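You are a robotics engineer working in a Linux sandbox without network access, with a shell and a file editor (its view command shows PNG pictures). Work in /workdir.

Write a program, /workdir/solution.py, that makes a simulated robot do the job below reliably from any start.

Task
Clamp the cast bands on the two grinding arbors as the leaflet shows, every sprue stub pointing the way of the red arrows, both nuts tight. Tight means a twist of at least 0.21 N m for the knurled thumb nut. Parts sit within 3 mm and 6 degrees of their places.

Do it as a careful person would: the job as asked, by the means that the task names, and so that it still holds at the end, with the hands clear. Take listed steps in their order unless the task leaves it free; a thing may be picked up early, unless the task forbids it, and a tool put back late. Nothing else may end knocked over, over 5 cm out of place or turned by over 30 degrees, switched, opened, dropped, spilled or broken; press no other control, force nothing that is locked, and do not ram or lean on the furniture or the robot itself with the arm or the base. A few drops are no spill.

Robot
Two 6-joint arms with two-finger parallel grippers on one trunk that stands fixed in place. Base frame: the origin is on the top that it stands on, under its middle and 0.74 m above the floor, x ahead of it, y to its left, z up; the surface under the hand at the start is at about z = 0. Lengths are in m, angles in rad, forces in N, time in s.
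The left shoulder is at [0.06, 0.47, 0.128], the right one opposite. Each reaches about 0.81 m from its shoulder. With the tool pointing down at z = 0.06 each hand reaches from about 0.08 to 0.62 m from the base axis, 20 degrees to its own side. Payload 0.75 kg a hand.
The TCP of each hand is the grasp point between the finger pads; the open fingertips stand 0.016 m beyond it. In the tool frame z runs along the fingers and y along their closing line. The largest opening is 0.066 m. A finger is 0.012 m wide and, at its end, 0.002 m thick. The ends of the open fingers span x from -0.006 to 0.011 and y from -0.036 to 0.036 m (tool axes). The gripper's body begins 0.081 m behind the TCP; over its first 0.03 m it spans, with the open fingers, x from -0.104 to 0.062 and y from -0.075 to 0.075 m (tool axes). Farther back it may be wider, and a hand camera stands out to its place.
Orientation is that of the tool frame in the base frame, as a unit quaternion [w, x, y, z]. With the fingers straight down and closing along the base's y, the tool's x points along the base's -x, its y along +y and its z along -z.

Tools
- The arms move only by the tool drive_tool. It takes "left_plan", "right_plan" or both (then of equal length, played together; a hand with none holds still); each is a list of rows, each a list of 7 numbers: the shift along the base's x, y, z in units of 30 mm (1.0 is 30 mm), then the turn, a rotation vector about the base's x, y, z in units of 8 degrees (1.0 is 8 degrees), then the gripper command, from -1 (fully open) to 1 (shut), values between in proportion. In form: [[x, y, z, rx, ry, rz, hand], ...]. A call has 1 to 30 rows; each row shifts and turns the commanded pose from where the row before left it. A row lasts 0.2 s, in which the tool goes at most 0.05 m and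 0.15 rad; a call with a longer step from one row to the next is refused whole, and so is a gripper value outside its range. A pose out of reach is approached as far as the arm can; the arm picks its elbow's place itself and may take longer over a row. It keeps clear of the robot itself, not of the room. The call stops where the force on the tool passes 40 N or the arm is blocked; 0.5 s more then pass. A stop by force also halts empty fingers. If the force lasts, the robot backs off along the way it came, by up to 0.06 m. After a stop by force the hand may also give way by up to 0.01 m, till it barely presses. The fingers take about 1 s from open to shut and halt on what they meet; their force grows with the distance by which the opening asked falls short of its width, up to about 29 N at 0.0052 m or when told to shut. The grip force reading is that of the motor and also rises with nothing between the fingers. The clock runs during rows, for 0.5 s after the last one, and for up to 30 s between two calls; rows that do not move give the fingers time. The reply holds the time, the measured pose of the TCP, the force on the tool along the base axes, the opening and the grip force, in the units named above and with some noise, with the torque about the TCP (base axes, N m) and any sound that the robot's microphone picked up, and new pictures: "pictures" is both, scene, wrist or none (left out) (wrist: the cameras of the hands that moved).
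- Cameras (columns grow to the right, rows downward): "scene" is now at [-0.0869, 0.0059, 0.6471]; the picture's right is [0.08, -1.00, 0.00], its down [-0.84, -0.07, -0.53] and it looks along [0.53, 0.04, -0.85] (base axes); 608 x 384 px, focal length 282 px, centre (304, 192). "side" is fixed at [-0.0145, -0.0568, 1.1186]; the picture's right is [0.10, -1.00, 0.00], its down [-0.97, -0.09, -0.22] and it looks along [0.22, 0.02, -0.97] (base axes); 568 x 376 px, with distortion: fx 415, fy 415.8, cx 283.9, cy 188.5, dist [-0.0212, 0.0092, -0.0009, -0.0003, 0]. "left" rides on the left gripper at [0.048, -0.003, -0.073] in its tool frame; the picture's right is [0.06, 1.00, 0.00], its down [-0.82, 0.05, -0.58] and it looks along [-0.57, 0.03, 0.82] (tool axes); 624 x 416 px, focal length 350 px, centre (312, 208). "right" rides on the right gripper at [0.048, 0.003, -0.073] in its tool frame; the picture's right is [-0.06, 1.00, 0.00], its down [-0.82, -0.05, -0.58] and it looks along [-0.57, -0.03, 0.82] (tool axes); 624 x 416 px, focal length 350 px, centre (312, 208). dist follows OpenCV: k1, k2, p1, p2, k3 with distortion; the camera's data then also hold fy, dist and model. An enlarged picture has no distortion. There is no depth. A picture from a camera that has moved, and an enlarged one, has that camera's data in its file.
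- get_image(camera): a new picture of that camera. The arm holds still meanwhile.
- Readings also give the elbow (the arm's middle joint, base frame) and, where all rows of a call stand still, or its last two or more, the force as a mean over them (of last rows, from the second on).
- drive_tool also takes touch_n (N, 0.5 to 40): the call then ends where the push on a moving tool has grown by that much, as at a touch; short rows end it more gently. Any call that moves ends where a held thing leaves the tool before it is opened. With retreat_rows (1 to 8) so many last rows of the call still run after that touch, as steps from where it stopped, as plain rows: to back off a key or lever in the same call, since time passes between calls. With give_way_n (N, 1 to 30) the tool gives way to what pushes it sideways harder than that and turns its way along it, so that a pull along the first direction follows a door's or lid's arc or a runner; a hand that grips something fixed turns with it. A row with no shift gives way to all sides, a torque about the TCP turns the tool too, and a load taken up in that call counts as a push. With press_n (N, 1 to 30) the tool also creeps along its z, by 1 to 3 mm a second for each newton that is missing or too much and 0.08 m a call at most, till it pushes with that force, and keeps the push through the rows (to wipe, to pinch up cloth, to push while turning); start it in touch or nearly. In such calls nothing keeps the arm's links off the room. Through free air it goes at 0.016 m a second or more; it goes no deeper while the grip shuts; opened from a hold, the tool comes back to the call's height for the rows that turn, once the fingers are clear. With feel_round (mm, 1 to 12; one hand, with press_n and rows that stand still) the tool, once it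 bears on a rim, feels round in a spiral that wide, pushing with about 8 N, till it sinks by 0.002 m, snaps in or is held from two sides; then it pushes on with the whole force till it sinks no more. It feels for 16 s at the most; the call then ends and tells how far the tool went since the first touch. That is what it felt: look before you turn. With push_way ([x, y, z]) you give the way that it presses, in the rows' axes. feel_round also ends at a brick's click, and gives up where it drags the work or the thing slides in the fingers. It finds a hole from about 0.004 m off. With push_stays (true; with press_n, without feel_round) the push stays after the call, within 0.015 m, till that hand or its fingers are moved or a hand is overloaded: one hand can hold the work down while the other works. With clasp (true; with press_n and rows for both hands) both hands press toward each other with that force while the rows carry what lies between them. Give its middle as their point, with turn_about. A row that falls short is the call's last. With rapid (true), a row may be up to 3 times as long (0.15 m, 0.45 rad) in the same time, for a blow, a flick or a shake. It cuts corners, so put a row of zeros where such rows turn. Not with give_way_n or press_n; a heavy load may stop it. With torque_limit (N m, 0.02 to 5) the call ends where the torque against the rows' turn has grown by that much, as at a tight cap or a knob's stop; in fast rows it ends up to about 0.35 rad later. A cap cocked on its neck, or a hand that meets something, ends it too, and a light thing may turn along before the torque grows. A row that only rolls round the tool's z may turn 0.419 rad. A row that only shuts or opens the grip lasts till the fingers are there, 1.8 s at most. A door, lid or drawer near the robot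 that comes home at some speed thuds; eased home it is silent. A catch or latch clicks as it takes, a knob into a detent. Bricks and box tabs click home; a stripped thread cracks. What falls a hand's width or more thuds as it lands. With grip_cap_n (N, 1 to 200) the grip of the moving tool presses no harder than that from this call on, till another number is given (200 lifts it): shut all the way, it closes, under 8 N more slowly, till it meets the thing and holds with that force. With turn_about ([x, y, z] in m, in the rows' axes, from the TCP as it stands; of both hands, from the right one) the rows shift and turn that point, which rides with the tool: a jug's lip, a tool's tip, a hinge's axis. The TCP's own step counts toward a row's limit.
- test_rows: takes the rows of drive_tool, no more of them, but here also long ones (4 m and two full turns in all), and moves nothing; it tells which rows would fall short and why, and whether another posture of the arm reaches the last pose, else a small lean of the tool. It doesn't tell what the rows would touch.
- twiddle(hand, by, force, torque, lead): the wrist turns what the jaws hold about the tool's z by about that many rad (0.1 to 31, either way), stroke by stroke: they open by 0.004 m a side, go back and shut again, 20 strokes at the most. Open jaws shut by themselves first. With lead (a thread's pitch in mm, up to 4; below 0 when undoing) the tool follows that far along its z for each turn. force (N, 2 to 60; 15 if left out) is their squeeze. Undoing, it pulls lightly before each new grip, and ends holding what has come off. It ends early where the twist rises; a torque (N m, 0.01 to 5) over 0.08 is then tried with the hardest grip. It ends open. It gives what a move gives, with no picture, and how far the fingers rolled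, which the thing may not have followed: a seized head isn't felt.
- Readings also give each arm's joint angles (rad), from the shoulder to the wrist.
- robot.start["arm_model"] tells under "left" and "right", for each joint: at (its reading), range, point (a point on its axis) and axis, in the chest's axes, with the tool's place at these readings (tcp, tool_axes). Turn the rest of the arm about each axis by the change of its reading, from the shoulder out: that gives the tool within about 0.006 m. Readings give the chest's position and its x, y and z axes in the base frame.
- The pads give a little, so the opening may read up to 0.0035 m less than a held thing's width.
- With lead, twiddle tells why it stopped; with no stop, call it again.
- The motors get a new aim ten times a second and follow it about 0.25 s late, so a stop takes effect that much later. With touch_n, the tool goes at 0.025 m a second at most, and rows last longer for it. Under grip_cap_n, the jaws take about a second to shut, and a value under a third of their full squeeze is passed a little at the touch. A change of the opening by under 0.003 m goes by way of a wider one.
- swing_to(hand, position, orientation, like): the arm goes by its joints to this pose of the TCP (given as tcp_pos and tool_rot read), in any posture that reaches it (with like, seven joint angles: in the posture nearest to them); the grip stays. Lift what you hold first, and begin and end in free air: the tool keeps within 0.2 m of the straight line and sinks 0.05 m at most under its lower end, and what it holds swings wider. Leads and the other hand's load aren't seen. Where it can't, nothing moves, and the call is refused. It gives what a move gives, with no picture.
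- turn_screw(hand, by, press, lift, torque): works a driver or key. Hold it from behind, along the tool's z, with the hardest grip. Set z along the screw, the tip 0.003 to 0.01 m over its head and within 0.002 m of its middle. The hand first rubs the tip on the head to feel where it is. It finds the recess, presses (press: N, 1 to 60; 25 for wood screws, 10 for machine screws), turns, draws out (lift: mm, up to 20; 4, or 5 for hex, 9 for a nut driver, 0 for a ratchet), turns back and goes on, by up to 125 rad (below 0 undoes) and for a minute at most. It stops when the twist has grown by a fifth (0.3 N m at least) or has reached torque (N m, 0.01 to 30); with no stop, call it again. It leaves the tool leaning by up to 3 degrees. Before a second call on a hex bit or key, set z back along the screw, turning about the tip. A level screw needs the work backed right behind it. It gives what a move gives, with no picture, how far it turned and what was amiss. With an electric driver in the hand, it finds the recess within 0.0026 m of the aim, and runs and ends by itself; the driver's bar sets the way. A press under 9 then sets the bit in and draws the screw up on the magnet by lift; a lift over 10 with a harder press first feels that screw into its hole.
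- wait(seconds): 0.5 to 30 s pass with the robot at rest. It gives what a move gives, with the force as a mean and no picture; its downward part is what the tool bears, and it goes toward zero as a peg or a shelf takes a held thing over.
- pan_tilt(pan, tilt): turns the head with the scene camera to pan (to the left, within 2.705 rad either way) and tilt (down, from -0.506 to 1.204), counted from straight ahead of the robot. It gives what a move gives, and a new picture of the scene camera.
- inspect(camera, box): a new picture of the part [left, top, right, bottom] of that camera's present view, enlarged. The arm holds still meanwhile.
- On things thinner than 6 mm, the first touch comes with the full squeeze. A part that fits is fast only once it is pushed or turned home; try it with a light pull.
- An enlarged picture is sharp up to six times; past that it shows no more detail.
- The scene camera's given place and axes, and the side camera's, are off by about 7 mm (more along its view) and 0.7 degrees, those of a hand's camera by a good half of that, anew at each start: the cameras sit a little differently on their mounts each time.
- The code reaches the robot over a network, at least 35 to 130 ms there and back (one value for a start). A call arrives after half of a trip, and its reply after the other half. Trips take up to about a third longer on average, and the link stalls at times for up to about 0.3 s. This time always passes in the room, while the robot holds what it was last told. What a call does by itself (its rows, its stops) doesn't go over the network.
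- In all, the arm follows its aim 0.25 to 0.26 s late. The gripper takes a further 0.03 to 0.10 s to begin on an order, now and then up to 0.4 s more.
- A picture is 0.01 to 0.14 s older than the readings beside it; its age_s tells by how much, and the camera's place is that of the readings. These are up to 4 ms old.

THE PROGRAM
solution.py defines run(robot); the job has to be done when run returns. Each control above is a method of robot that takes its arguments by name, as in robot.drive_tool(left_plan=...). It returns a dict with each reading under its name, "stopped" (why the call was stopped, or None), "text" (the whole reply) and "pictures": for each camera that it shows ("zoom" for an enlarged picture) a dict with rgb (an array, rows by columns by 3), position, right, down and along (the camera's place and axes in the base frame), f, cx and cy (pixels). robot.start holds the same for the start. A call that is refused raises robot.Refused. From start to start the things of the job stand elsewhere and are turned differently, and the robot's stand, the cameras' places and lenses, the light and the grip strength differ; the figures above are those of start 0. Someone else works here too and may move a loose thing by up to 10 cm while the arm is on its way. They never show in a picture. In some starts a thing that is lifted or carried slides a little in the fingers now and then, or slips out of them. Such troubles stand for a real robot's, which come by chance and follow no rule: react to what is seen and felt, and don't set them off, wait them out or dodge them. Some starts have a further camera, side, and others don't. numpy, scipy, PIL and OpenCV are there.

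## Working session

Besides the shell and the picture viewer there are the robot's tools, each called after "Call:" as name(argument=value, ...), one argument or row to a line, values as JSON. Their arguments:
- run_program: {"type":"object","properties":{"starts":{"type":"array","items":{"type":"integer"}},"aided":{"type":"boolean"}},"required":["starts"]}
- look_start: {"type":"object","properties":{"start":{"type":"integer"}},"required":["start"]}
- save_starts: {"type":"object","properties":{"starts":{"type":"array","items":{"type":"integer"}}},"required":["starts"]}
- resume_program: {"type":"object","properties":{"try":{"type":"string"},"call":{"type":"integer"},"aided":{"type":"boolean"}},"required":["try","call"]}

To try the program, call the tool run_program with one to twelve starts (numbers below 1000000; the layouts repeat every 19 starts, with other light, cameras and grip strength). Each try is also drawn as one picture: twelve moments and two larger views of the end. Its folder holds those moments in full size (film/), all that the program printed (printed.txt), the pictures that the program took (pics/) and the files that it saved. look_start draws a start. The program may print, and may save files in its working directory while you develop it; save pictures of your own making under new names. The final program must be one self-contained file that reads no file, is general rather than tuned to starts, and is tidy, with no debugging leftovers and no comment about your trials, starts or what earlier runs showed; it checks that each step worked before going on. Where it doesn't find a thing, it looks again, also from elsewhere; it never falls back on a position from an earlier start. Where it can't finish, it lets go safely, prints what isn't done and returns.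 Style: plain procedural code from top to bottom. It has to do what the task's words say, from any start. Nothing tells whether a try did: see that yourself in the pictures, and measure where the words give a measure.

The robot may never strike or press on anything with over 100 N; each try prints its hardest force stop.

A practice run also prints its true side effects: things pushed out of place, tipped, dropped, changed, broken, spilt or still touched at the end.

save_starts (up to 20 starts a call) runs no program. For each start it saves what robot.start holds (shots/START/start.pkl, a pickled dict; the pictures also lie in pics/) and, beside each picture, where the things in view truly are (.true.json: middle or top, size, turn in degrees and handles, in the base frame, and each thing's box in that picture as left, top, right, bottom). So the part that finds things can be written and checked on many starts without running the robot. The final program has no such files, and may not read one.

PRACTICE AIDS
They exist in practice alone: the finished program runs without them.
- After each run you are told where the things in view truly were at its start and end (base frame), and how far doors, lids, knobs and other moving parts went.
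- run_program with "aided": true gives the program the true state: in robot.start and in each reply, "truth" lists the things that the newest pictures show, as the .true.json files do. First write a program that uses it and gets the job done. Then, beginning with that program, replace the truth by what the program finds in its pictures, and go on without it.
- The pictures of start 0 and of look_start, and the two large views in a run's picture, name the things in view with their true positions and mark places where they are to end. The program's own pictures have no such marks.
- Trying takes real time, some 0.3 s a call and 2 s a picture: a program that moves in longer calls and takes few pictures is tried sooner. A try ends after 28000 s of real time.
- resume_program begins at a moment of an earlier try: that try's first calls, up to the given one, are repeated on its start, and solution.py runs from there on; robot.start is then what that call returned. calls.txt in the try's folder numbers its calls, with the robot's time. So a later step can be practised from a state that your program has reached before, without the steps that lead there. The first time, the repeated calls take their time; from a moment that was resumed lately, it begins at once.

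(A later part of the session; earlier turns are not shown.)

Call:
run_program(
  starts=[2014,2017,2022,2023,2026,2028,2029,2030,2032,2015,2016,2018],
)

```text
start 2014: the program ran to its end; ended at 1034 s after 698 calls; force stops 0; side effects: none; picture: runs/033_start2014/film.png
truly, at the start (base frame, m): cast rose gold band middle [0.169, 0.377, 0.024], turned -57.0 degrees; blue spacer middle [0.161, 0.324, 0.024], turned 150.0 degrees; cast rose gold band middle [0.154, 0.271, 0.024], turned 97.0 degrees; small clamp collar middle [0.227, 0.371, 0.028], turned -32.0 degrees; cast yellow gold band middle [0.222, 0.317, 0.024], turned 21.0 degrees; black spacer middle [0.213, 0.262, 0.024], turned 174.0 degrees; cast yellow gold band middle [0.267, -0.106, 0.024], turned 64.0 degrees; black spacer middle [0.25, -0.16, 0.024], turned 11.0 degrees; cast yellow gold band middle [0.233, -0.214, 0.024], turned -142.0 degrees; blue spacer middle [0.323, -0.124, 0.024], turned -65.0 degrees; cast rose gold band middle [0.307, -0.179, 0.024], turned -118.0 degrees; large clamp collar middle [0.292, -0.23, 0.028], turned 89.0 degrees; orange bridge bar middle [0.327, 0.179, 0.018], turned -91.0 degrees; knurled thumb nut middle [0.326, 0.052, 0.008], turned -29.0 degrees; knurled thumb nut middle [0.133, -0.158, 0.008], turned -95.0 degrees; left ring board middle [0.19, 0.32, 0.012], turned -97.0 degrees
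truly, at the end (base frame, m): cast rose gold band middle [0.216, 0.107, 0.041], turned -179.0 degrees; blue spacer middle [0.218, 0.023, 0.048], turned 136.0 degrees; cast rose gold band middle [0.216, 0.107, 0.054], turned -178.0 degrees; small clamp collar middle [0.218, 0.107, 0.064], turned -37.0 degrees; cast yellow gold band middle [0.216, 0.023, 0.029], turned -179.0 degrees; black spacer middle [0.218, 0.107, 0.035], turned 175.0 degrees; cast yellow gold band middle [0.216, 0.023, 0.054], turned 180.0 degrees; black spacer middle [0.218, 0.107, 0.048], turned 24.0 degrees; cast yellow gold band middle [0.216, 0.023, 0.041], turned -178.0 degrees; blue spacer middle [0.218, 0.023, 0.035], turned -69.0 degrees; cast rose gold band middle [0.216, 0.107, 0.029], turned -180.0 degrees; large clamp collar middle [0.218, 0.023, 0.064], turned 88.0 degrees; orange bridge bar middle [0.218, 0.064, 0.075], turned -90.0 degrees; knurled thumb nut middle [0.218, 0.023, 0.087], turned -107.0 degrees; knurled thumb nut middle [0.218, 0.107, 0.087], turned -126.0 degrees; left ring board middle [0.191, 0.321, 0.012], turned -97.0 degrees
The left nut is tight: 0.32 N m.
The right nut is tight: 0.31 N m.

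start 2017: the program ran to its end; ended at 1135 s after 845 calls; force stops 0; side effects: none; picture: runs/033_start2017/film.png
truly, at the start (base frame, m): cast rose gold band middle [0.097, 0.247, 0.024], turned -83.0 degrees; blue spacer middle [0.067, 0.203, 0.024], turned 124.0 degrees; cast rose gold band middle [0.038, 0.159, 0.024], turned 71.0 degrees; small clamp collar middle [0.147, 0.217, 0.028], turned -58.0 degrees; cast yellow gold band middle [0.119, 0.17, 0.024], turned -5.0 degrees; black spacer middle [0.088, 0.124, 0.024], turned 148.0 degrees; cast yellow gold band middle [0.244, -0.146, 0.024], turned 60.0 degrees; black spacer middle [0.224, -0.2, 0.024], turned 7.0 degrees; cast yellow gold band middle [0.203, -0.253, 0.024], turned -146.0 degrees; blue spacer middle [0.299, -0.169, 0.024], turned -69.0 degrees; cast rose gold band middle [0.279, -0.223, 0.024], turned -122.0 degrees; large clamp collar middle [0.261, -0.272, 0.028], turned 85.0 degrees; orange bridge bar middle [0.316, 0.01, 0.018], turned -103.0 degrees; knurled thumb nut middle [0.284, 0.175, 0.008], turned 136.0 degrees; knurled thumb nut middle [0.087, -0.256, 0.008], turned 70.0 degrees; wooden rest middle [0.316, 0.01, 0.007], turned -103.0 degrees
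truly, at the end (base frame, m): cast rose gold band middle [0.216, 0.057, 0.041], turned -180.0 degrees; blue spacer middle [0.218, -0.027, 0.048], turned 124.0 degrees; cast rose gold band middle [0.216, 0.057, 0.054], turned -180.0 degrees; small clamp collar middle [0.218, 0.057, 0.064], turned -59.0 degrees; cast yellow gold band middle [0.216, -0.027, 0.054], turned 179.0 degrees; black spacer middle [0.218, 0.057, 0.048], turned 148.0 degrees; cast yellow gold band middle [0.216, -0.027, 0.041], turned -180.0 degrees; black spacer middle [0.218, 0.057, 0.035], turned -26.0 degrees; cast yellow gold band middle [0.216, -0.027, 0.029], turned 180.0 degrees; blue spacer middle [0.218, -0.027, 0.035], turned -80.0 degrees; cast rose gold band middle [0.216, 0.057, 0.029], turned 180.0 degrees; large clamp collar middle [0.218, -0.027, 0.064], turned 84.0 degrees; orange bridge bar middle [0.217, 0.014, 0.075], turned -90.0 degrees; knurled thumb nut middle [0.218, -0.027, 0.087], turned 43.0 degrees; knurled thumb nut middle [0.218, 0.057, 0.087], turned -98.0 degrees; right ring board middle [0.252, -0.21, 0.012], turned -111.0 degrees
The left nut is tight: 0.31 N m.
The right nut is tight: 0.31 N m.

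start 2022: the program ran to its end; ended at 1056 s after 690 calls; force stops 0; side effects: none; picture: runs/033_start2022/film.png
truly, at the start (base frame, m): cast rose gold band middle [0.298, 0.232, 0.024], turned -51.0 degrees; blue spacer middle [0.295, 0.179, 0.024], turned 156.0 degrees; cast rose gold band middle [0.294, 0.126, 0.024], turned 103.0 degrees; small clamp collar middle [0.356, 0.233, 0.028], turned -26.0 degrees; cast yellow gold band middle [0.357, 0.179, 0.024], turned 27.0 degrees; black spacer middle [0.355, 0.123, 0.024], turned -180.0 degrees; cast yellow gold band middle [0.244, -0.134, 0.024], turned 44.0 degrees; black spacer middle [0.211, -0.181, 0.024], turned -9.0 degrees; cast yellow gold band middle [0.176, -0.226, 0.024], turned -162.0 degrees; blue spacer middle [0.292, -0.171, 0.024], turned -85.0 degrees; cast rose gold band middle [0.258, -0.217, 0.024], turned -138.0 degrees; large clamp collar middle [0.227, -0.26, 0.028], turned 69.0 degrees; orange bridge bar middle [0.304, 0.005, 0.018], turned -94.0 degrees; knurled thumb nut middle [0.171, 0.304, 0.008], turned 155.0 degrees; knurled thumb nut middle [0.028, -0.102, 0.008], turned 11.0 degrees; wooden rest middle [0.304, 0.005, 0.007], turned -94.0 degrees
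truly, at the end (base frame, m): cast rose gold band middle [0.216, 0.057, 0.041], turned -179.0 degrees; blue spacer middle [0.218, -0.027, 0.047], turned 155.0 degrees; cast rose gold band middle [0.216, 0.057, 0.029], turned -180.0 degrees; small clamp collar middle [0.218, 0.057, 0.064], turned -37.0 degrees; cast yellow gold band middle [0.216, -0.027, 0.029], turned -178.0 degrees; black spacer middle [0.218, 0.057, 0.048], turned -177.0 degrees; cast yellow gold band middle [0.216, -0.027, 0.053], turned -179.0 degrees; black spacer middle [0.218, 0.057, 0.035], turned -20.0 degrees; cast yellow gold band middle [0.216, -0.027, 0.041], turned -179.0 degrees; blue spacer middle [0.218, -0.027, 0.035], turned -82.0 degrees; cast rose gold band middle [0.216, 0.057, 0.054], turned 179.0 degrees; large clamp collar middle [0.218, -0.027, 0.063], turned 71.0 degrees; orange bridge bar middle [0.218, 0.015, 0.075], turned -89.0 degrees; knurled thumb nut middle [0.218, 0.057, 0.087], turned -57.0 degrees; knurled thumb nut middle [0.218, -0.027, 0.086], turned -164.0 degrees; left ring board middle [0.325, 0.178, 0.012], turned -91.0 degrees
The left nut is tight: 0.31 N m.
The right nut is tight: 0.32 N m.

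start 2023: the program ran to its end; ended at 884 s after 563 calls; force stops 0; side effects: none; picture: runs/033_start2023/film.png
truly, at the start (base frame, m): cast rose gold band middle [0.114, 0.273, 0.024], turned -74.0 degrees; blue spacer middle [0.091, 0.225, 0.024], turned 133.0 degrees; cast rose gold band middle [0.069, 0.177, 0.024], turned 80.0 degrees; small clamp collar middle [0.169, 0.251, 0.028], turned -49.0 degrees; cast yellow gold band middle [0.148, 0.201, 0.024], turned 4.0 degrees; black spacer middle [0.124, 0.15, 0.024], turned 157.0 degrees; cast yellow gold band middle [0.164, -0.129, 0.024], turned 42.0 degrees; black spacer middle [0.129, -0.174, 0.024], turned -11.0 degrees; cast yellow gold band middle [0.093, -0.218, 0.024], turned -164.0 degrees; blue spacer middle [0.21, -0.167, 0.024], turned -87.0 degrees; cast rose gold band middle [0.175, -0.212, 0.024], turned -140.0 degrees; large clamp collar middle [0.143, -0.254, 0.028], turned 67.0 degrees; orange bridge bar middle [0.29, 0.005, 0.018], turned -90.0 degrees; knurled thumb nut middle [0.252, 0.124, 0.008], turned -137.0 degrees; knurled thumb nut middle [0.228, 0.048, 0.008], turned 170.0 degrees; wooden rest middle [0.29, 0.005, 0.007], turned -90.0 degrees
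truly, at the end (base frame, m): cast rose gold band middle [0.166, 0.057, 0.029], turned -180.0 degrees; blue spacer middle [0.168, -0.026, 0.048], turned 133.0 degrees; cast rose gold band middle [0.166, 0.057, 0.041], turned -180.0 degrees; small clamp collar middle [0.168, 0.057, 0.064], turned -49.0 degrees; cast yellow gold band middle [0.166, -0.027, 0.029], turned 180.0 degrees; black spacer middle [0.168, 0.057, 0.048], turned 157.0 degrees; cast yellow gold band middle [0.166, -0.027, 0.041], turned -180.0 degrees; black spacer middle [0.168, 0.057, 0.035], turned -11.0 degrees; cast yellow gold band middle [0.166, -0.027, 0.054], turned -179.0 degrees; blue spacer middle [0.168, -0.027, 0.035], turned -86.0 degrees; cast rose gold band middle [0.166, 0.057, 0.054], turned 180.0 degrees; large clamp collar middle [0.168, -0.027, 0.064], turned 69.0 degrees; orange bridge bar middle [0.167, 0.016, 0.075], turned -90.0 degrees; knurled thumb nut middle [0.168, -0.027, 0.087], turned 37.0 degrees; knurled thumb nut middle [0.168, 0.057, 0.087], turned 90.0 degrees; left ring board middle [0.118, 0.215, 0.012], turned -114.0 degrees
The left nut is tight: 0.38 N m.
The right nut is tight: 0.49 N m.

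start 2026: the program ran to its end; ended at 944 s after 645 calls; force stops 0; side effects: none; picture: runs/033_start2026/film.png
truly, at the start (base frame, m): cast rose gold band middle [0.172, 0.248, 0.024], turned -80.0 degrees; blue spacer middle [0.144, 0.202, 0.024], turned 127.0 degrees; cast rose gold band middle [0.117, 0.157, 0.024], turned 74.0 degrees; small clamp collar middle [0.224, 0.22, 0.028], turned -55.0 degrees; cast yellow gold band middle [0.198, 0.172, 0.024], turned -2.0 degrees; black spacer middle [0.168, 0.125, 0.024], turned 151.0 degrees; cast yellow gold band middle [0.151, -0.159, 0.024], turned 84.0 degrees; black spacer middle [0.154, -0.216, 0.024], turned 31.0 degrees; cast yellow gold band middle [0.157, -0.273, 0.024], turned -122.0 degrees; blue spacer middle [0.21, -0.157, 0.024], turned -45.0 degrees; cast rose gold band middle [0.214, -0.214, 0.024], turned -98.0 degrees; large clamp collar middle [0.218, -0.266, 0.028], turned 109.0 degrees; orange bridge bar middle [0.276, -0.029, 0.018], turned -82.0 degrees; knurled thumb nut middle [0.28, -0.177, 0.008], turned -13.0 degrees; knurled thumb nut middle [0.094, -0.035, 0.008], turned 50.0 degrees; leaflet middle [0.466, 0.002, 0.133], turned -91.0 degrees
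truly, at the end (base frame, m): cast rose gold band middle [0.166, 0.007, 0.029], turned 180.0 degrees; blue spacer middle [0.168, -0.077, 0.048], turned 127.0 degrees; cast rose gold band middle [0.166, 0.007, 0.054], turned 180.0 degrees; small clamp collar middle [0.168, 0.007, 0.064], turned -56.0 degrees; cast yellow gold band middle [0.166, -0.077, 0.029], turned -180.0 degrees; black spacer middle [0.168, 0.007, 0.048], turned 149.0 degrees; cast yellow gold band middle [0.166, -0.077, 0.054], turned 178.0 degrees; black spacer middle [0.168, 0.007, 0.035], turned 80.0 degrees; cast yellow gold band middle [0.166, -0.077, 0.041], turned -179.0 degrees; blue spacer middle [0.168, -0.077, 0.035], turned -44.0 degrees; cast rose gold band middle [0.166, 0.007, 0.041], turned -180.0 degrees; large clamp collar middle [0.168, -0.077, 0.064], turned 107.0 degrees; orange bridge bar middle [0.168, -0.034, 0.075], turned -90.0 degrees; knurled thumb nut middle [0.168, -0.077, 0.087], turned -141.0 degrees; knurled thumb nut middle [0.168, 0.007, 0.087], turned -120.0 degrees; right ring board middle [0.183, -0.215, 0.012], turned -86.0 degrees
The left nut is tight: 0.31 N m.
The right nut is tight: 0.30 N m.

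start 2028: the program ran to its end; ended at 1048 s after 662 calls; force stops 0; side effects: none; picture: runs/033_start2028/film.png
truly, at the start (base frame, m): cast rose gold band middle [0.193, 0.2, 0.024], turned -23.0 degrees; blue spacer middle [0.216, 0.151, 0.024], turned -176.0 degrees; cast rose gold band middle [0.239, 0.104, 0.024], turned 131.0 degrees; small clamp collar middle [0.244, 0.227, 0.028], turned 2.0 degrees; cast yellow gold band middle [0.27, 0.18, 0.024], turned 55.0 degrees; black spacer middle [0.294, 0.129, 0.024], turned -152.0 degrees; cast yellow gold band middle [0.169, -0.208, 0.024], turned 88.0 degrees; black spacer middle [0.176, -0.264, 0.024], turned 35.0 degrees; cast yellow gold band middle [0.182, -0.321, 0.024], turned -118.0 degrees; blue spacer middle [0.228, -0.202, 0.024], turned -41.0 degrees; cast rose gold band middle [0.235, -0.258, 0.024], turned -94.0 degrees; large clamp collar middle [0.243, -0.311, 0.028], turned 113.0 degrees; orange bridge bar middle [0.249, -0.063, 0.018], turned -67.0 degrees; knurled thumb nut middle [0.062, 0.128, 0.008], turned 172.0 degrees; knurled thumb nut middle [0.316, -0.257, 0.008], turned 126.0 degrees; leaflet middle [0.47, -0.03, 0.133], turned -89.0 degrees
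truly, at the end (base frame, m): cast rose gold band middle [0.166, 0.007, 0.054], turned 179.0 degrees; blue spacer middle [0.168, -0.077, 0.035], turned -167.0 degrees; cast rose gold band middle [0.166, 0.007, 0.029], turned -180.0 degrees; small clamp collar middle [0.168, 0.007, 0.064], turned 1.0 degrees; cast yellow gold band middle [0.166, -0.077, 0.029], turned 179.0 degrees; black spacer middle [0.168, 0.007, 0.035], turned -154.0 degrees; cast yellow gold band middle [0.166, -0.077, 0.054], turned 180.0 degrees; black spacer middle [0.168, 0.007, 0.048], turned 68.0 degrees; cast yellow gold band middle [0.166, -0.077, 0.041], turned -179.0 degrees; blue spacer middle [0.168, -0.077, 0.048], turned -41.0 degrees; cast rose gold band middle [0.166, 0.007, 0.041], turned 179.0 degrees; large clamp collar middle [0.168, -0.077, 0.064], turned 109.0 degrees; orange bridge bar middle [0.168, -0.034, 0.075], turned -90.0 degrees; knurled thumb nut middle [0.168, 0.007, 0.087], turned 7.0 degrees; knurled thumb nut middle [0.168, -0.077, 0.087], turned 70.0 degrees; right ring board middle [0.205, -0.261, 0.012], turned -82.0 degrees
The left nut is tight: 0.40 N m.
The right nut is tight: 0.34 N m.

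start 2029: the program ran to its end; ended at 879 s after 593 calls; force stops 0; side effects: none; picture: runs/033_start2029/film.png
truly, at the start (base frame, m): cast rose gold band middle [0.106, 0.231, 0.024], turned -18.0 degrees; blue spacer middle [0.132, 0.185, 0.024], turned -171.0 degrees; cast rose gold band middle [0.16, 0.14, 0.024], turned 136.0 degrees; small clamp collar middle [0.155, 0.263, 0.028], turned 7.0 degrees; cast yellow gold band middle [0.184, 0.218, 0.024], turned 60.0 degrees; black spacer middle [0.212, 0.17, 0.024], turned -147.0 degrees; cast yellow gold band middle [0.093, -0.141, 0.024], turned 81.0 degrees; black spacer middle [0.093, -0.198, 0.024], turned 28.0 degrees; cast yellow gold band middle [0.093, -0.255, 0.024], turned -125.0 degrees; blue spacer middle [0.153, -0.142, 0.024], turned -48.0 degrees; cast rose gold band middle [0.153, -0.199, 0.024], turned -101.0 degrees; large clamp collar middle [0.154, -0.252, 0.028], turned 106.0 degrees; orange bridge bar middle [0.307, 0.04, 0.018], turned -89.0 degrees; knurled thumb nut middle [0.319, -0.073, 0.008], turned -159.0 degrees; knurled thumb nut middle [0.273, -0.191, 0.008], turned -47.0 degrees; left ring board middle [0.158, 0.201, 0.012], turned -58.0 degrees
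truly, at the end (base frame, m): cast rose gold band middle [0.166, 0.057, 0.029], turned 180.0 degrees; blue spacer middle [0.168, -0.027, 0.035], turned -150.0 degrees; cast rose gold band middle [0.166, 0.057, 0.054], turned -180.0 degrees; small clamp collar middle [0.168, 0.057, 0.064], turned 6.0 degrees; cast yellow gold band middle [0.166, -0.027, 0.029], turned -179.0 degrees; black spacer middle [0.168, 0.057, 0.035], turned -146.0 degrees; cast yellow gold band middle [0.166, -0.027, 0.041], turned -180.0 degrees; black spacer middle [0.168, 0.057, 0.048], turned 28.0 degrees; cast yellow gold band middle [0.166, -0.027, 0.054], turned -180.0 degrees; blue spacer middle [0.168, -0.027, 0.048], turned -47.0 degrees; cast rose gold band middle [0.166, 0.057, 0.041], turned -179.0 degrees; large clamp collar middle [0.168, -0.027, 0.064], turned 106.0 degrees; orange bridge bar middle [0.167, 0.015, 0.075], turned -90.0 degrees; knurled thumb nut middle [0.168, -0.027, 0.087], turned -66.0 degrees; knurled thumb nut middle [0.168, 0.057, 0.087], turned 63.0 degrees; left ring board middle [0.158, 0.202, 0.012], turned -58.0 degrees
The left nut is tight: 0.34 N m.
The right nut is tight: 0.33 N m.

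start 2030: the program ran to its end; ended at 1201 s after 785 calls; force stops 0; side effects: none; picture: runs/033_start2030/film.png
truly, at the start (base frame, m): cast rose gold band middle [0.043, 0.214, 0.024], turned -37.0 degrees; blue spacer middle [0.054, 0.162, 0.024], turned 170.0 degrees; cast rose gold band middle [0.066, 0.11, 0.024], turned 117.0 degrees; small clamp collar middle [0.1, 0.229, 0.028], turned -12.0 degrees; cast yellow gold band middle [0.114, 0.177, 0.024], turned 41.0 degrees; black spacer middle [0.126, 0.122, 0.024], turned -166.0 degrees; cast yellow gold band middle [0.121, -0.216, 0.024], turned 90.0 degrees; black spacer middle [0.13, -0.272, 0.024], turned 37.0 degrees; cast yellow gold band middle [0.138, -0.328, 0.024], turned -116.0 degrees; blue spacer middle [0.18, -0.208, 0.024], turned -39.0 degrees; cast rose gold band middle [0.189, -0.264, 0.024], turned -92.0 degrees; large clamp collar middle [0.198, -0.316, 0.028], turned 115.0 degrees; orange bridge bar middle [0.286, 0.053, 0.018], turned -92.0 degrees; knurled thumb nut middle [0.244, 0.284, 0.008], turned -12.0 degrees; knurled thumb nut middle [0.244, -0.1, 0.008], turned -82.0 degrees; leaflet middle [0.469, -0.002, 0.133], turned -91.0 degrees
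truly, at the end (base frame, m): cast rose gold band middle [0.166, 0.007, 0.042], turned 179.0 degrees; blue spacer middle [0.168, -0.077, 0.035], turned -99.0 degrees; cast rose gold band middle [0.166, 0.007, 0.054], turned -179.0 degrees; small clamp collar middle [0.168, 0.007, 0.064], turned -11.0 degrees; cast yellow gold band middle [0.166, -0.077, 0.029], turned -179.0 degrees; black spacer middle [0.168, 0.007, 0.048], turned -165.0 degrees; cast yellow gold band middle [0.166, -0.077, 0.054], turned -179.0 degrees; black spacer middle [0.168, 0.007, 0.035], turned 76.0 degrees; cast yellow gold band middle [0.166, -0.077, 0.041], turned -179.0 degrees; blue spacer middle [0.168, -0.077, 0.048], turned -37.0 degrees; cast rose gold band middle [0.166, 0.007, 0.029], turned -179.0 degrees; large clamp collar middle [0.169, -0.077, 0.064], turned 114.0 degrees; orange bridge bar middle [0.168, -0.035, 0.075], turned -89.0 degrees; knurled thumb nut middle [0.168, -0.077, 0.087], turned -17.0 degrees; knurled thumb nut middle [0.168, 0.007, 0.087], turned 165.0 degrees; right ring board middle [0.159, -0.267, 0.012], turned -80.0 degrees
The left nut is tight: 0.32 N m.
The right nut is tight: 0.34 N m.

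start 2032: the program ran to its end; ended at 1125 s after 792 calls; force stops 0; side effects: none; picture: runs/033_start2032/film.png
truly, at the start (base frame, m): cast rose gold band middle [0.115, 0.288, 0.024], turned -54.0 degrees; blue spacer middle [0.11, 0.235, 0.024], turned 153.0 degrees; cast rose gold band middle [0.105, 0.182, 0.024], turned 100.0 degrees; small clamp collar middle [0.173, 0.285, 0.028], turned -29.0 degrees; cast yellow gold band middle [0.171, 0.231, 0.024], turned 24.0 degrees; black spacer middle [0.165, 0.175, 0.024], turned 177.0 degrees; cast yellow gold band middle [0.073, -0.163, 0.024], turned 83.0 degrees; black spacer middle [0.076, -0.22, 0.024], turned 30.0 degrees; cast yellow gold band middle [0.078, -0.277, 0.024], turned -123.0 degrees; blue spacer middle [0.132, -0.162, 0.024], turned -46.0 degrees; cast rose gold band middle [0.135, -0.219, 0.024], turned -99.0 degrees; large clamp collar middle [0.139, -0.271, 0.028], turned 108.0 degrees; orange bridge bar middle [0.226, 0.057, 0.018], turned -102.0 degrees; knurled thumb nut middle [-0.049, 0.227, 0.008], turned 160.0 degrees; knurled thumb nut middle [0.233, 0.229, 0.008], turned 109.0 degrees; left ring board middle [0.14, 0.233, 0.012], turned -94.0 degrees
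truly, at the end (base frame, m): cast rose gold band middle [0.116, 0.057, 0.029], turned -179.0 degrees; blue spacer middle [0.118, -0.027, 0.035], turned 150.0 degrees; cast rose gold band middle [0.116, 0.057, 0.054], turned -180.0 degrees; small clamp collar middle [0.118, 0.057, 0.064], turned -32.0 degrees; cast yellow gold band middle [0.116, -0.027, 0.029], turned -179.0 degrees; black spacer middle [0.118, 0.057, 0.048], turned -180.0 degrees; cast yellow gold band middle [0.116, -0.027, 0.041], turned -178.0 degrees; black spacer middle [0.118, 0.057, 0.035], turned 77.0 degrees; cast yellow gold band middle [0.116, -0.027, 0.054], turned -178.0 degrees; blue spacer middle [0.118, -0.027, 0.048], turned -44.0 degrees; cast rose gold band middle [0.115, 0.057, 0.042], turned -180.0 degrees; large clamp collar middle [0.118, -0.027, 0.064], turned 109.0 degrees; orange bridge bar middle [0.118, 0.014, 0.075], turned 91.0 degrees; knurled thumb nut middle [0.118, 0.057, 0.087], turned -49.0 degrees; knurled thumb nut middle [0.118, -0.027, 0.087], turned 12.0 degrees; left ring board middle [0.139, 0.233, 0.012], turned -94.0 degrees
The left nut is tight: 0.35 N m.
The right nut is tight: 0.33 N m.

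start 2015: the program ran to its end; ended at 962 s after 622 calls; force stops 0; side effects: none; picture: runs/033_start2015/film.png
truly, at the start (base frame, m): cast rose gold band middle [0.128, 0.192, 0.024], turned -17.0 degrees; blue spacer middle [0.156, 0.146, 0.024], turned -170.0 degrees; cast rose gold band middle [0.185, 0.102, 0.024], turned 137.0 degrees; small clamp collar middle [0.176, 0.225, 0.028], turned 8.0 degrees; cast yellow gold band middle [0.207, 0.181, 0.024], turned 61.0 degrees; black spacer middle [0.237, 0.134, 0.024], turned -146.0 degrees; cast yellow gold band middle [0.312, -0.19, 0.024], turned 58.0 degrees; black spacer middle [0.29, -0.242, 0.024], turned 5.0 degrees; cast yellow gold band middle [0.268, -0.294, 0.024], turned -148.0 degrees; blue spacer middle [0.367, -0.214, 0.024], turned -71.0 degrees; cast rose gold band middle [0.345, -0.267, 0.024], turned -124.0 degrees; large clamp collar middle [0.325, -0.316, 0.028], turned 83.0 degrees; orange bridge bar middle [0.385, -0.035, 0.018], turned -99.0 degrees; knurled thumb nut middle [0.357, 0.168, 0.008], turned 74.0 degrees; knurled thumb nut middle [0.058, -0.237, 0.008], turned -17.0 degrees; wooden rest middle [0.385, -0.035, 0.007], turned -99.0 degrees
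truly, at the end (base frame, m): cast rose gold band middle [0.266, 0.007, 0.041], turned 180.0 degrees; blue spacer middle [0.268, -0.077, 0.048], turned -159.0 degrees; cast rose gold band middle [0.266, 0.007, 0.054], turned 180.0 degrees; small clamp collar middle [0.268, 0.007, 0.064], turned 7.0 degrees; cast yellow gold band middle [0.266, -0.077, 0.054], turned 180.0 degrees; black spacer middle [0.268, 0.007, 0.035], turned -145.0 degrees; cast yellow gold band middle [0.266, -0.077, 0.041], turned 180.0 degrees; black spacer middle [0.268, 0.007, 0.048], turned 1.0 degrees; cast yellow gold band middle [0.266, -0.077, 0.029], turned -179.0 degrees; blue spacer middle [0.268, -0.077, 0.035], turned -71.0 degrees; cast rose gold band middle [0.266, 0.007, 0.029], turned -180.0 degrees; large clamp collar middle [0.268, -0.077, 0.064], turned 83.0 degrees; orange bridge bar middle [0.267, -0.035, 0.075], turned -90.0 degrees; knurled thumb nut middle [0.268, 0.007, 0.087], turned -121.0 degrees; knurled thumb nut middle [0.268, -0.077, 0.087], turned -73.0 degrees; right ring board middle [0.318, -0.255, 0.012], turned -112.0 degrees
The left nut is tight: 0.34 N m.
The right nut is tight: 0.34 N m.

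start 2016: the program ran to its end; ended at 1006 s after 645 calls; force stops 0; side effects: none; picture: runs/033_start2016/film.png
truly, at the start (base frame, m): cast rose gold band middle [0.21, 0.319, 0.024], turned -39.0 degrees; blue spacer middle [0.219, 0.266, 0.024], turned 168.0 degrees; cast rose gold band middle [0.229, 0.214, 0.024], turned 115.0 degrees; small clamp collar middle [0.267, 0.332, 0.028], turned -14.0 degrees; cast yellow gold band middle [0.279, 0.28, 0.024], turned 39.0 degrees; black spacer middle [0.289, 0.224, 0.024], turned -168.0 degrees; cast yellow gold band middle [0.181, -0.117, 0.024], turned 66.0 degrees; black spacer middle [0.167, -0.173, 0.024], turned 13.0 degrees; cast yellow gold band middle [0.151, -0.227, 0.024], turned -140.0 degrees; blue spacer middle [0.238, -0.134, 0.024], turned -63.0 degrees; cast rose gold band middle [0.224, -0.189, 0.024], turned -116.0 degrees; large clamp collar middle [0.211, -0.241, 0.028], turned 91.0 degrees; orange bridge bar middle [0.37, 0.034, 0.018], turned -63.0 degrees; knurled thumb nut middle [0.323, -0.141, 0.008], turned 83.0 degrees; knurled thumb nut middle [0.399, -0.11, 0.008], turned -93.0 degrees; wooden rest middle [0.37, 0.034, 0.007], turned -63.0 degrees
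truly, at the end (base frame, m): cast rose gold band middle [0.266, 0.107, 0.029], turned 179.0 degrees; blue spacer middle [0.268, 0.023, 0.048], turned -150.0 degrees; cast rose gold band middle [0.266, 0.107, 0.054], turned -180.0 degrees; small clamp collar middle [0.268, 0.107, 0.064], turned -14.0 degrees; cast yellow gold band middle [0.266, 0.023, 0.029], turned -180.0 degrees; black spacer middle [0.268, 0.107, 0.035], turned -169.0 degrees; cast yellow gold band middle [0.266, 0.023, 0.054], turned -179.0 degrees; black spacer middle [0.268, 0.107, 0.048], turned 81.0 degrees; cast yellow gold band middle [0.266, 0.023, 0.041], turned -179.0 degrees; blue spacer middle [0.268, 0.023, 0.035], turned -63.0 degrees; cast rose gold band middle [0.266, 0.107, 0.042], turned -179.0 degrees; large clamp collar middle [0.268, 0.023, 0.064], turned 90.0 degrees; orange bridge bar middle [0.268, 0.064, 0.075], turned -90.0 degrees; knurled thumb nut middle [0.268, 0.107, 0.087], turned -161.0 degrees; knurled thumb nut middle [0.268, 0.023, 0.087], turned -152.0 degrees; left ring board middle [0.248, 0.273, 0.012], turned -79.0 degrees
The left nut is tight: 0.32 N m.
The right nut is tight: 0.33 N m.

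start 2018: the program ran to its end; ended at 991 s after 720 calls; force stops 0; side effects: none; picture: runs/033_start2018/film.png
truly, at the start (base frame, m): cast rose gold band middle [0.26, 0.198, 0.024], turned -54.0 degrees; blue spacer middle [0.255, 0.145, 0.024], turned 153.0 degrees; cast rose gold band middle [0.251, 0.092, 0.024], turned 100.0 degrees; small clamp collar middle [0.319, 0.195, 0.028], turned -29.0 degrees; cast yellow gold band middle [0.317, 0.141, 0.024], turned 24.0 degrees; black spacer middle [0.311, 0.086, 0.024], turned 177.0 degrees; cast yellow gold band middle [0.119, -0.116, 0.024], turned 64.0 degrees; black spacer middle [0.103, -0.171, 0.024], turned 11.0 degrees; cast yellow gold band middle [0.086, -0.225, 0.024], turned -142.0 degrees; blue spacer middle [0.176, -0.134, 0.024], turned -65.0 degrees; cast rose gold band middle [0.16, -0.189, 0.024], turned -118.0 degrees; large clamp collar middle [0.146, -0.24, 0.028], turned 89.0 degrees; orange bridge bar middle [0.42, -0.044, 0.018], turned -84.0 degrees; knurled thumb nut middle [0.278, -0.16, 0.008], turned -41.0 degrees; knurled thumb nut middle [0.425, -0.229, 0.008], turned 17.0 degrees; left ring board middle [0.285, 0.143, 0.012], turned -94.0 degrees
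truly, at the end (base frame, m): cast rose gold band middle [0.266, 0.007, 0.029], turned 180.0 degrees; blue spacer middle [0.268, -0.077, 0.035], turned 152.0 degrees; cast rose gold band middle [0.266, 0.007, 0.042], turned -180.0 degrees; small clamp collar middle [0.268, 0.007, 0.064], turned -36.0 degrees; cast yellow gold band middle [0.266, -0.077, 0.029], turned -179.0 degrees; black spacer middle [0.268, 0.007, 0.035], turned 178.0 degrees; cast yellow gold band middle [0.266, -0.077, 0.054], turned -180.0 degrees; black spacer middle [0.268, 0.007, 0.048], turned 1.0 degrees; cast yellow gold band middle [0.266, -0.077, 0.041], turned -179.0 degrees; blue spacer middle [0.268, -0.077, 0.048], turned -74.0 degrees; cast rose gold band middle [0.266, 0.007, 0.054], turned -178.0 degrees; large clamp collar middle [0.268, -0.077, 0.064], turned 90.0 degrees; orange bridge bar middle [0.269, -0.034, 0.075], turned -90.0 degrees; knurled thumb nut middle [0.268, 0.007, 0.087], turned -34.0 degrees; knurled thumb nut middle [0.268, -0.077, 0.087], turned 80.0 degrees; left ring board middle [0.285, 0.143, 0.012], turned -94.0 degrees
The left nut is tight: 0.42 N m.
The right nut is tight: 0.34 N m.
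```

```bash
cd /workdir && cat tv.py | head -30 && ls runs/033_start2017 && for d in runs/033_*; do r=$(basename $d); echo "$r: $(python3 tv.py $r 0 99999 all | grep -oE '^(JAM|LOST|CONE|SHOVE|DRAW|RESYNC|righting|free)' | sort | uniq -c | tr -s ' \n' ' ') attempts>0: $(python3 tv.py $r 0 99999 all | grep -E '^=====' | grep -vc 'attempt 0\|again')"; done
```

```text
import sys,re
# tv.py RUN [from to] [all]: compact trace
L=open(f'runs/{sys.argv[1]}/trace.txt').read().split('\n')
a,b=(int(sys.argv[2]),int(sys.argv[3])) if len(sys.argv)>3 else (0,99999)
full=len(sys.argv)>4
n=0
for l in L:
    m=re.match(r'  #(\d+)',l)
    if m: n=int(m.group(1))
    if not a<=n<=b: continue
    l=l.replace('np.float64','').replace('drive ','')
    l=re.sub(r'\s+',' ',l).replace('[ ','[').replace(' ]',']').strip()
    l=re.sub(r'(\d+\.\d\d)\d+',r'\1',l) if not l.startswith(('#','=')) else l
    if m and not full:
        k=re.search(r'left \[(.*)\]',l); big=k and max(abs(float(x)) for x in k.group(1).split())>5
        txt=re.search(r'gap [\d.]+ [\d.]+ (.*?)(\||$)',l)
        if not big and not (txt and txt.group(1).strip()): continue
    if l.startswith('travel') and not full and float(l.split()[2])>0.005: continue
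    print(l[:260] if not l.startswith('stock') else l[:330])
calls.txt
film
film.png
log.pkl
pics
printed.txt
solution.py
trace.txt
033_start2014:  1 JAM 10 RESYNC 3 free  attempts>0: 3
033_start2015:  4 RESYNC 2 free  attempts>0: 2
033_start2016:  1 JAM 5 RESYNC 3 free  attempts>0: 3
033_start2017:  3 JAM 17 RESYNC 1 free  attempts>0: 2
033_start2018:  5 JAM 6 RESYNC 3 free  attempts>0: 3
033_start2022:  8 RESYNC 2 free  attempts>0: 2
033_start2023:  1 JAM  attempts>0: 0
033_start2026:  5 JAM 9 RESYNC  attempts>0: 0
033_start2028:  3 JAM 3 free  attempts>0: 3
033_start2029:  1 RESYNC  attempts>0: 0
033_start2030:  1 JAM 5 RESYNC 3 free  attempts>0: 3
033_start2032:  6 JAM 5 RESYNC 1 free  attempts>0: 1
```

```bash
cd /workdir && for s in 2017 2030 2032; do echo == $s; python3 tv.py 033_start$s 0 99999 all | grep -E '^(=====|JAM|LOST|CONE|SHOVE|DRAW|righting|free|wring)' | cut -c1-130; done
```

```text
== 2017
===== rose band right [0.282 -0.232 0.021] attempt 0
===== yellow band right [0.206 -0.26 0.021] attempt 0
===== black spacer right [0.225 -0.209 0.021] attempt 0
JAM
JAM
JAM
free [128. -120. 0.] 0.20
===== black spacer right [0.1277 -0.1196 0.] attempt 1
===== blue spacer right [0.301 -0.18 0.021] attempt 0
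===== rose band left [0.104 0.241 0.021] attempt 0
===== yellow band right [0.245 -0.158 0.021] attempt 0
===== black spacer left [0.092 0.115 0.021] attempt 0
===== blue spacer left [0.073 0.194 0.021] attempt 0
===== rose band left [0.043 0.149 0.021] attempt 0
===== yellow band left [0.122 0.161 0.021] attempt 0
===== small collar left [0.154 0.208 0.021] attempt 0
===== large collar right [0.262 -0.282 0.021] attempt 0
===== bar right [0.318 -0.002 0.014] attempt 0
===== nut right [0.088 -0.263 0.] attempt 0
wring 0.12 [0. 0.04 0.02 0.02 0.01 -0.01 0.02 0.02 0.02 0.08 -0.02]
wring 0.13 [0. 0.06 0.04 0.04 0.04 0.01 0.04 0.04 0.05 0.04 0.08 0.04 0.04 0.02 0.04 0.01 0.06 0.04 0.05 0.04 0.05 0.01]
wring 0.1 [0. 0.05 0.08 0.06 0.08 0.05 0.08 0.08 0.04 0.05 0.08 0.07 0.07 0.08 0.09 0.07 0.08 0.03 0.05 0.06 0.08 0.09]
wring 0.13 [0. 0.02 0.01 0.01 0.04 0.01 0.01 0.04 0.04 0.05 0.04 0.04 0.05 0.05 -0.01 0.04 0.05 0.04 0.04 0.04 0.04 0.06]
wring 0.12 [0. 0.05 0.06 0.05 0.04 0.02 0.08 0.05 0.02 0.06 0.02 0.05 0.02 0.02 0.04 0.06 0.06 0.02 0.05 0.05 0.05 0.08]
wring 0.13 [0. 0.06 0.03 0.05 0.02 0.05 0.02 0.04 0.06 0.03 0.03 0.06 0.03 0.05 0.03 0.05 -0.01 0.03 0.09 0.01 0. 0.02]
wring 0.12 [0. 0.28 0.36]
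===== nut left [0.291 0.166 0.] attempt 0
===== nut left [0.34 0.092 0.] attempt 1
wring 0.13 [0. 0.25 0.32]
===== again right 0
wring 0.13 [0. 0.24 0.16 0.2 0.15 0.16 0.16 0.14]
wring 0.13 [0. 0.15 0.16 0.16 0.2 0.23 0.24 0.21 0.26 0.27 0.31]
===== again left 0
wring 0.13 [0. 0.3 0.31]
== 2030
===== rose band right [0.191 -0.262 0.021] attempt 0
===== yellow band left [0.112 0.175 0.021] attempt 0
free [288. -48. 0.] 0.18
===== yellow band right [0.2888 -0.0489 0.] attempt 1
===== black spacer right [0.131 -0.271 0.021] attempt 0
===== blue spacer left [0.054 0.162 0.021] attempt 0
free [288. -48. 0.] 0.18
===== blue spacer right [0.2889 -0.0472 0.] attempt 1
===== rose band left [0.041 0.216 0.021] attempt 0
===== yellow band right [0.14 -0.324 0.021] attempt 0
===== black spacer left [0.126 0.123 0.021] attempt 0
===== blue spacer right [0.181 -0.207 0.021] attempt 0
===== rose band left [0.068 0.109 0.021] attempt 0
===== yellow band right [0.122 -0.218 0.021] attempt 0
===== small collar left [0.1 0.232 0.021] attempt 0
===== large collar right [0.2 -0.316 0.021] attempt 0
===== bar left [0.288 0.054 0.014] attempt 0
JAM
===== nut right [0.2445 -0.0997 0.] attempt 0
wring 0.09 [0. 0.31]
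===== nut left [0.246 0.289 0.] attempt 0
free [256. -40. 0.] 0.19
===== nut right [0.2582 -0.0375 0.] attempt 1
wring 0.09 [0. 0.12 0.13 0.09 0.18 0.18 0.12 0.06]
wring 0.10 [0. 0.16 0.18 0.18 0.22 0.24 0.2 0.2 0.22 0.24 0.18 0.26 0.24 0.22 0.24 0.26 0.24 0.23 0.26 0.24 0.26 0.28]
wring 0.11 [0. 0.22 0.25 0.26 0.27 0.28 0.3 0.27 0.27 0.28 0.31]
===== again right 0
wring 0.08 [0. 0.03 0.05 0.06 0.11 0.12 0.2 0.16 0.24 0.22 0.22 0.25 0.2 0.29 0.25 0.26 0.28 0.03]
wring 0.09 [0. 0.24 0.19 0.22 0.14 0.19 0.16 0.14 0.14]
wring 0.08 [0. 0.14 0.22 0.2 0.2 0.25 0.29 0.3 0.31 0.32]
===== again right 0
wring 0.11 [0. 0.17 0.2 0.2 0.28 0.24 0.29 0.3 0.24 0.26 0.3 0.3 0.29 0.34]
== 2032
===== rose band left [0.119 0.29 0.021] attempt 0
===== yellow band left [0.174 0.229 0.021] attempt 0
JAM
===== black spacer right [0.077 -0.221 0.021] attempt 0
JAM
===== blue spacer left [0.114 0.234 0.021] attempt 0
===== rose band right [0.138 -0.219 0.021] attempt 0
JAM
JAM
JAM
free [224. -72. 0.] 0.20
===== rose band right [0.2244 -0.0717 0.] attempt 1
===== yellow band right [0.073 -0.165 0.021] attempt 0
===== black spacer left [0.17 0.175 0.021] attempt 0
===== blue spacer right [0.134 -0.163 0.021] attempt 0
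===== rose band left [0.11 0.18 0.021] attempt 0
===== yellow band right [0.079 -0.275 0.021] attempt 0
===== small collar left [0.18 0.286 0.021] attempt 0
===== large collar right [0.14 -0.274 0.021] attempt 0
===== bar left [0.228 0.054 0.014] attempt 0
===== nut left [-0.045 0.227 0.] attempt 0
wring 0.14 [0. 0.26 0.26 0.22 0.25 0.22 0.13]
wring 0.1 [0. 0.21 0.12 0.05]
wring 0.11 [0. -0.03 -0.04 0.08 0.07 0.12 0.35]
===== nut left [0.24 0.229 0.] attempt 0
JAM
wring 0.11 [0. 0.25 0.3 0.31]
===== again left 0
wring 0.15 [0. 0.08 0.02 -0.02]
wring 0.14 [0. 0.21 0.24 0.3 0.27 0.28 0.26 0.36]
===== again left 0
wring 0.11 [0]
wring 0.10 [0. 0.19 0.22 0.29 0.28 0.3 0.28 0.29 0.29 0.26 0.24 0.26 0.24 0.24 0.26 0.22 0.26 0.29 0.24 0.22 -0.02]
wring 0.11 [0. 0.17 0.14 0.05]
wring 0.11 [0. -0.15]
wring 0.11 [0. 0.23 0.28 0.26 0.29 0.3 0.3 0.33]
```

```bash
cd /workdir && cat > w3.py <<'E'
import glob,re,subprocess,sys
for d in sorted(glob.glob('runs/029_*')+glob.glob('runs/030_*')+glob.glob('runs/033_*')):
    t=open(d+'/trace.txt').read()
    t=re.sub(r'\n\s+(?=[-\d])',' ',t)
    secs=re.split(r'\n(?======)',t)
    out=[]
    for s in secs:
        h=s.split('\n')[0]
        if ' nut ' in h or 'again' in h:
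            ws=[[float(x) for x in m.split()] for m in re.findall(r'wring [-\d.e]+ \[([^\]]*)\]',s)]
            if ws: out.append(('A' if 'again' in h else 'N')+h.split()[2][0]+':'+'/'.join('%d(%.2f,%.2f)'%(len(w)-1,max(w[:3]),max(w)) for w in ws))
    print(d[5:],' '.join(out))
E
python3 w3.py
```

```text
029_start52 Nr:1(0.33,0.33) Nr:9(0.26,0.26)/5(0.04,0.04)/3(0.30,0.31) Ar:4(0.26,0.32) Ar:2(0.38,0.38)
029_start53 Nr:5(0.22,0.32) Nr:1(0.35,0.35) Ar:8(0.22,0.22)/8(0.11,0.31) Ar:4(0.26,0.34)
029_start54 Nr:1(0.38,0.38) Nr:21(0.17,0.31)/3(0.29,0.32) Ar:1(0.35,0.35) Ar:8(0.08,0.34)
029_start55 Nr:11(0.27,0.28)/4(0.16,0.16)/5(0.24,0.34) Nr:2(0.32,0.32) Ar:5(0.28,0.30)/21(0.00,0.26) Ar:9(0.10,0.38)
029_start56 Nl:4(0.26,0.34) Nl:2(0.48,0.48) Al:1(0.34,0.34) Al:6(0.28,0.28)/10(0.00,0.34)
029_start57 Nl:1(0.37,0.37) Nl:21(0.18,0.25)/8(0.22,0.32) Al:4(0.22,0.34) Al:2(0.08,0.08)/11(0.25,0.35)
029_start58 Nl:21(0.15,0.26)/13(0.22,0.31) Nr:6(0.21,0.21)/7(0.19,0.33) Al:8(0.20,0.32) Ar:3(0.29,0.31)
029_start59 Nl:2(0.18,0.18)/5(0.07,0.32) Nr:7(0.27,0.32) Al:1(0.44,0.44) Ar:6(0.24,0.26)/8(0.12,0.34)
029_start61 Nr:6(0.26,0.26)/7(0.22,0.38) Nr:21(0.20,0.25)/18(0.20,0.32) Ar:17(0.24,0.36) Ar:10(0.15,0.31)
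029_start65 
029_start69 Nr:1(0.41,0.41) Nr:2(0.34,0.34) Ar:1(0.40,0.40) Ar:21(0.24,0.30)/3(0.28,0.28)
029_start71 Nr:5(0.24,0.34) Nr:1(0.35,0.35) Ar:6(0.09,0.09)/2(0.33,0.33) Ar:7(0.12,0.34)
030_start76 Nl:1(0.38,0.38) Nl:18(0.19,0.33) Al:6(0.18,0.22)/6(0.08,0.32) Al:1(0.33,0.33)
030_start77 Nr:3(0.30,0.32) Nr:6(0.24,0.24)/4(0.12,0.32) Ar:4(0.30,0.36) Ar:3(0.18,0.18)/5(0.24,0.34)
030_start79 Nr:1(0.34,0.34) Nl:21(0.22,0.28)/12(0.24,0.31) Ar:1(0.32,0.32) Al:10(0.08,0.34)
030_start80 Nr:4(0.28,0.35) Nr:7(0.18,0.18)/7(0.25,0.32) Ar:4(0.22,0.22)/7(0.13,0.32) Ar:3(0.28,0.33)
030_start82 Nl:5(0.28,0.32) Nr:1(0.35,0.35) Al:3(0.31,0.40) Ar:6(0.28,0.28)/5(0.16,0.32)
030_start83 Nr:19(0.00,0.32) Nr:2(0.34,0.34) Ar:2(0.32,0.32) Ar:2(0.25,0.25)/1(0.00,0.00)/2(0.33,0.33)
030_start84 Nl:6(0.22,0.32) Nl:7(0.30,0.30)/8(0.12,0.14)/1(0.42,0.42) Al:5(0.26,0.26)/13(0.08,0.34) Al:12(0.26,0.26)/2(0.07,0.07)/7(0.26,0.34)
030_start85 Nl:1(0.32,0.32) Nl:7(0.18,0.23)/5(0.29,0.34) Al:1(0.00,0.00)/1(0.36,0.36) Al:2(0.27,0.27)/6(0.15,0.34)
030_start89 Nr:14(0.22,0.32) Nr:8(0.19,0.38) Ar:0(0.00,0.00)/10(0.30,0.30)/12(0.04,0.32) Ar:4(0.29,0.29)/3(0.10,0.10)/3(0.26,0.34)
030_start90 Nl:4(0.24,0.38) Nr:10(0.27,0.34) Al:1(0.31,0.31) Ar:2(0.39,0.39)
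030_start92 Nr:7(0.29,0.29)/16(0.10,0.31) Nr:20(0.20,0.31) Ar:3(0.23,0.23)/17(0.04,0.26)/4(0.24,0.24)/14(0.00,0.32) Ar:5(0.14,0.14)/1(0.31,0.31)
030_start93 Nr:5(0.26,0.32) Nr:1(0.39,0.39) Ar:14(0.04,0.33) Ar:1(0.32,0.32)
033_start2014 Nl:3(0.13,0.13)/9(0.01,0.37) Nl:2(0.33,0.33) Al:7(0.11,0.11)/1(0.32,0.32) Al:4(0.31,0.31)
033_start2015 Nl:1(0.40,0.40) Nr:5(0.28,0.34) Al:8(0.11,0.34) Ar:2(0.34,0.34)
033_start2016 Nl:1(0.42,0.42) Nr:1(0.32,0.32) Al:3(0.12,0.12)/3(0.10,0.32) Ar:6(0.28,0.32)
033_start2017 Nr:10(0.04,0.08)/21(0.06,0.08)/21(0.08,0.09)/21(0.02,0.06)/21(0.06,0.08)/21(0.06,0.09)/2(0.36,0.36) Nl:2(0.32,0.32) Ar:7(0.24,0.24)/10(0.16,0.31) Al:2(0.31,0.31)
033_start2018 Nr:1(0.47,0.47) Nr:7(0.16,0.23)/21(0.08,0.26)/11(0.24,0.30) Ar:1(0.42,0.42) Ar:7(0.09,0.19)/9(0.18,0.34)
033_start2022 Nl:3(0.19,0.19)/8(0.09,0.35) Nr:4(0.24,0.32) Al:4(0.19,0.19)/6(0.24,0.31) Ar:17(0.00,0.32)
033_start2023 Nl:1(0.34,0.34) Nl:1(0.36,0.36) Al:3(0.20,0.20)/6(0.14,0.38) Al:1(0.50,0.50)
033_start2026 Nl:1(0.32,0.32) Nr:3(0.30,0.36) Al:6(0.13,0.31) Ar:8(0.30,0.30)/4(0.13,0.13)/11(0.26,0.30)
033_start2028 Nl:5(0.18,0.18)/7(0.10,0.32) Nr:2(0.34,0.34) Al:8(0.30,0.30)/4(0.05,0.06)/2(0.40,0.40) Ar:1(0.34,0.34)
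033_start2029 Nr:5(0.30,0.35) Nr:8(0.18,0.18)/3(0.28,0.36) Ar:3(0.23,0.34) Ar:4(0.28,0.28)/15(0.05,0.33)
033_start2030 Nr:1(0.31,0.31) Nr:7(0.13,0.18)/21(0.18,0.28)/10(0.25,0.31) Ar:17(0.05,0.29)/8(0.24,0.24)/9(0.22,0.32) Ar:13(0.20,0.34)
033_start2032 Nl:6(0.26,0.26)/3(0.21,0.21)/6(0.00,0.35) Nl:3(0.30,0.31) Al:3(0.08,0.08)/7(0.24,0.36) Al:0(0.00,0.00)/20(0.22,0.30)/3(0.17,0.17)/1(0.00,0.00)/7(0.28,0.33)
```

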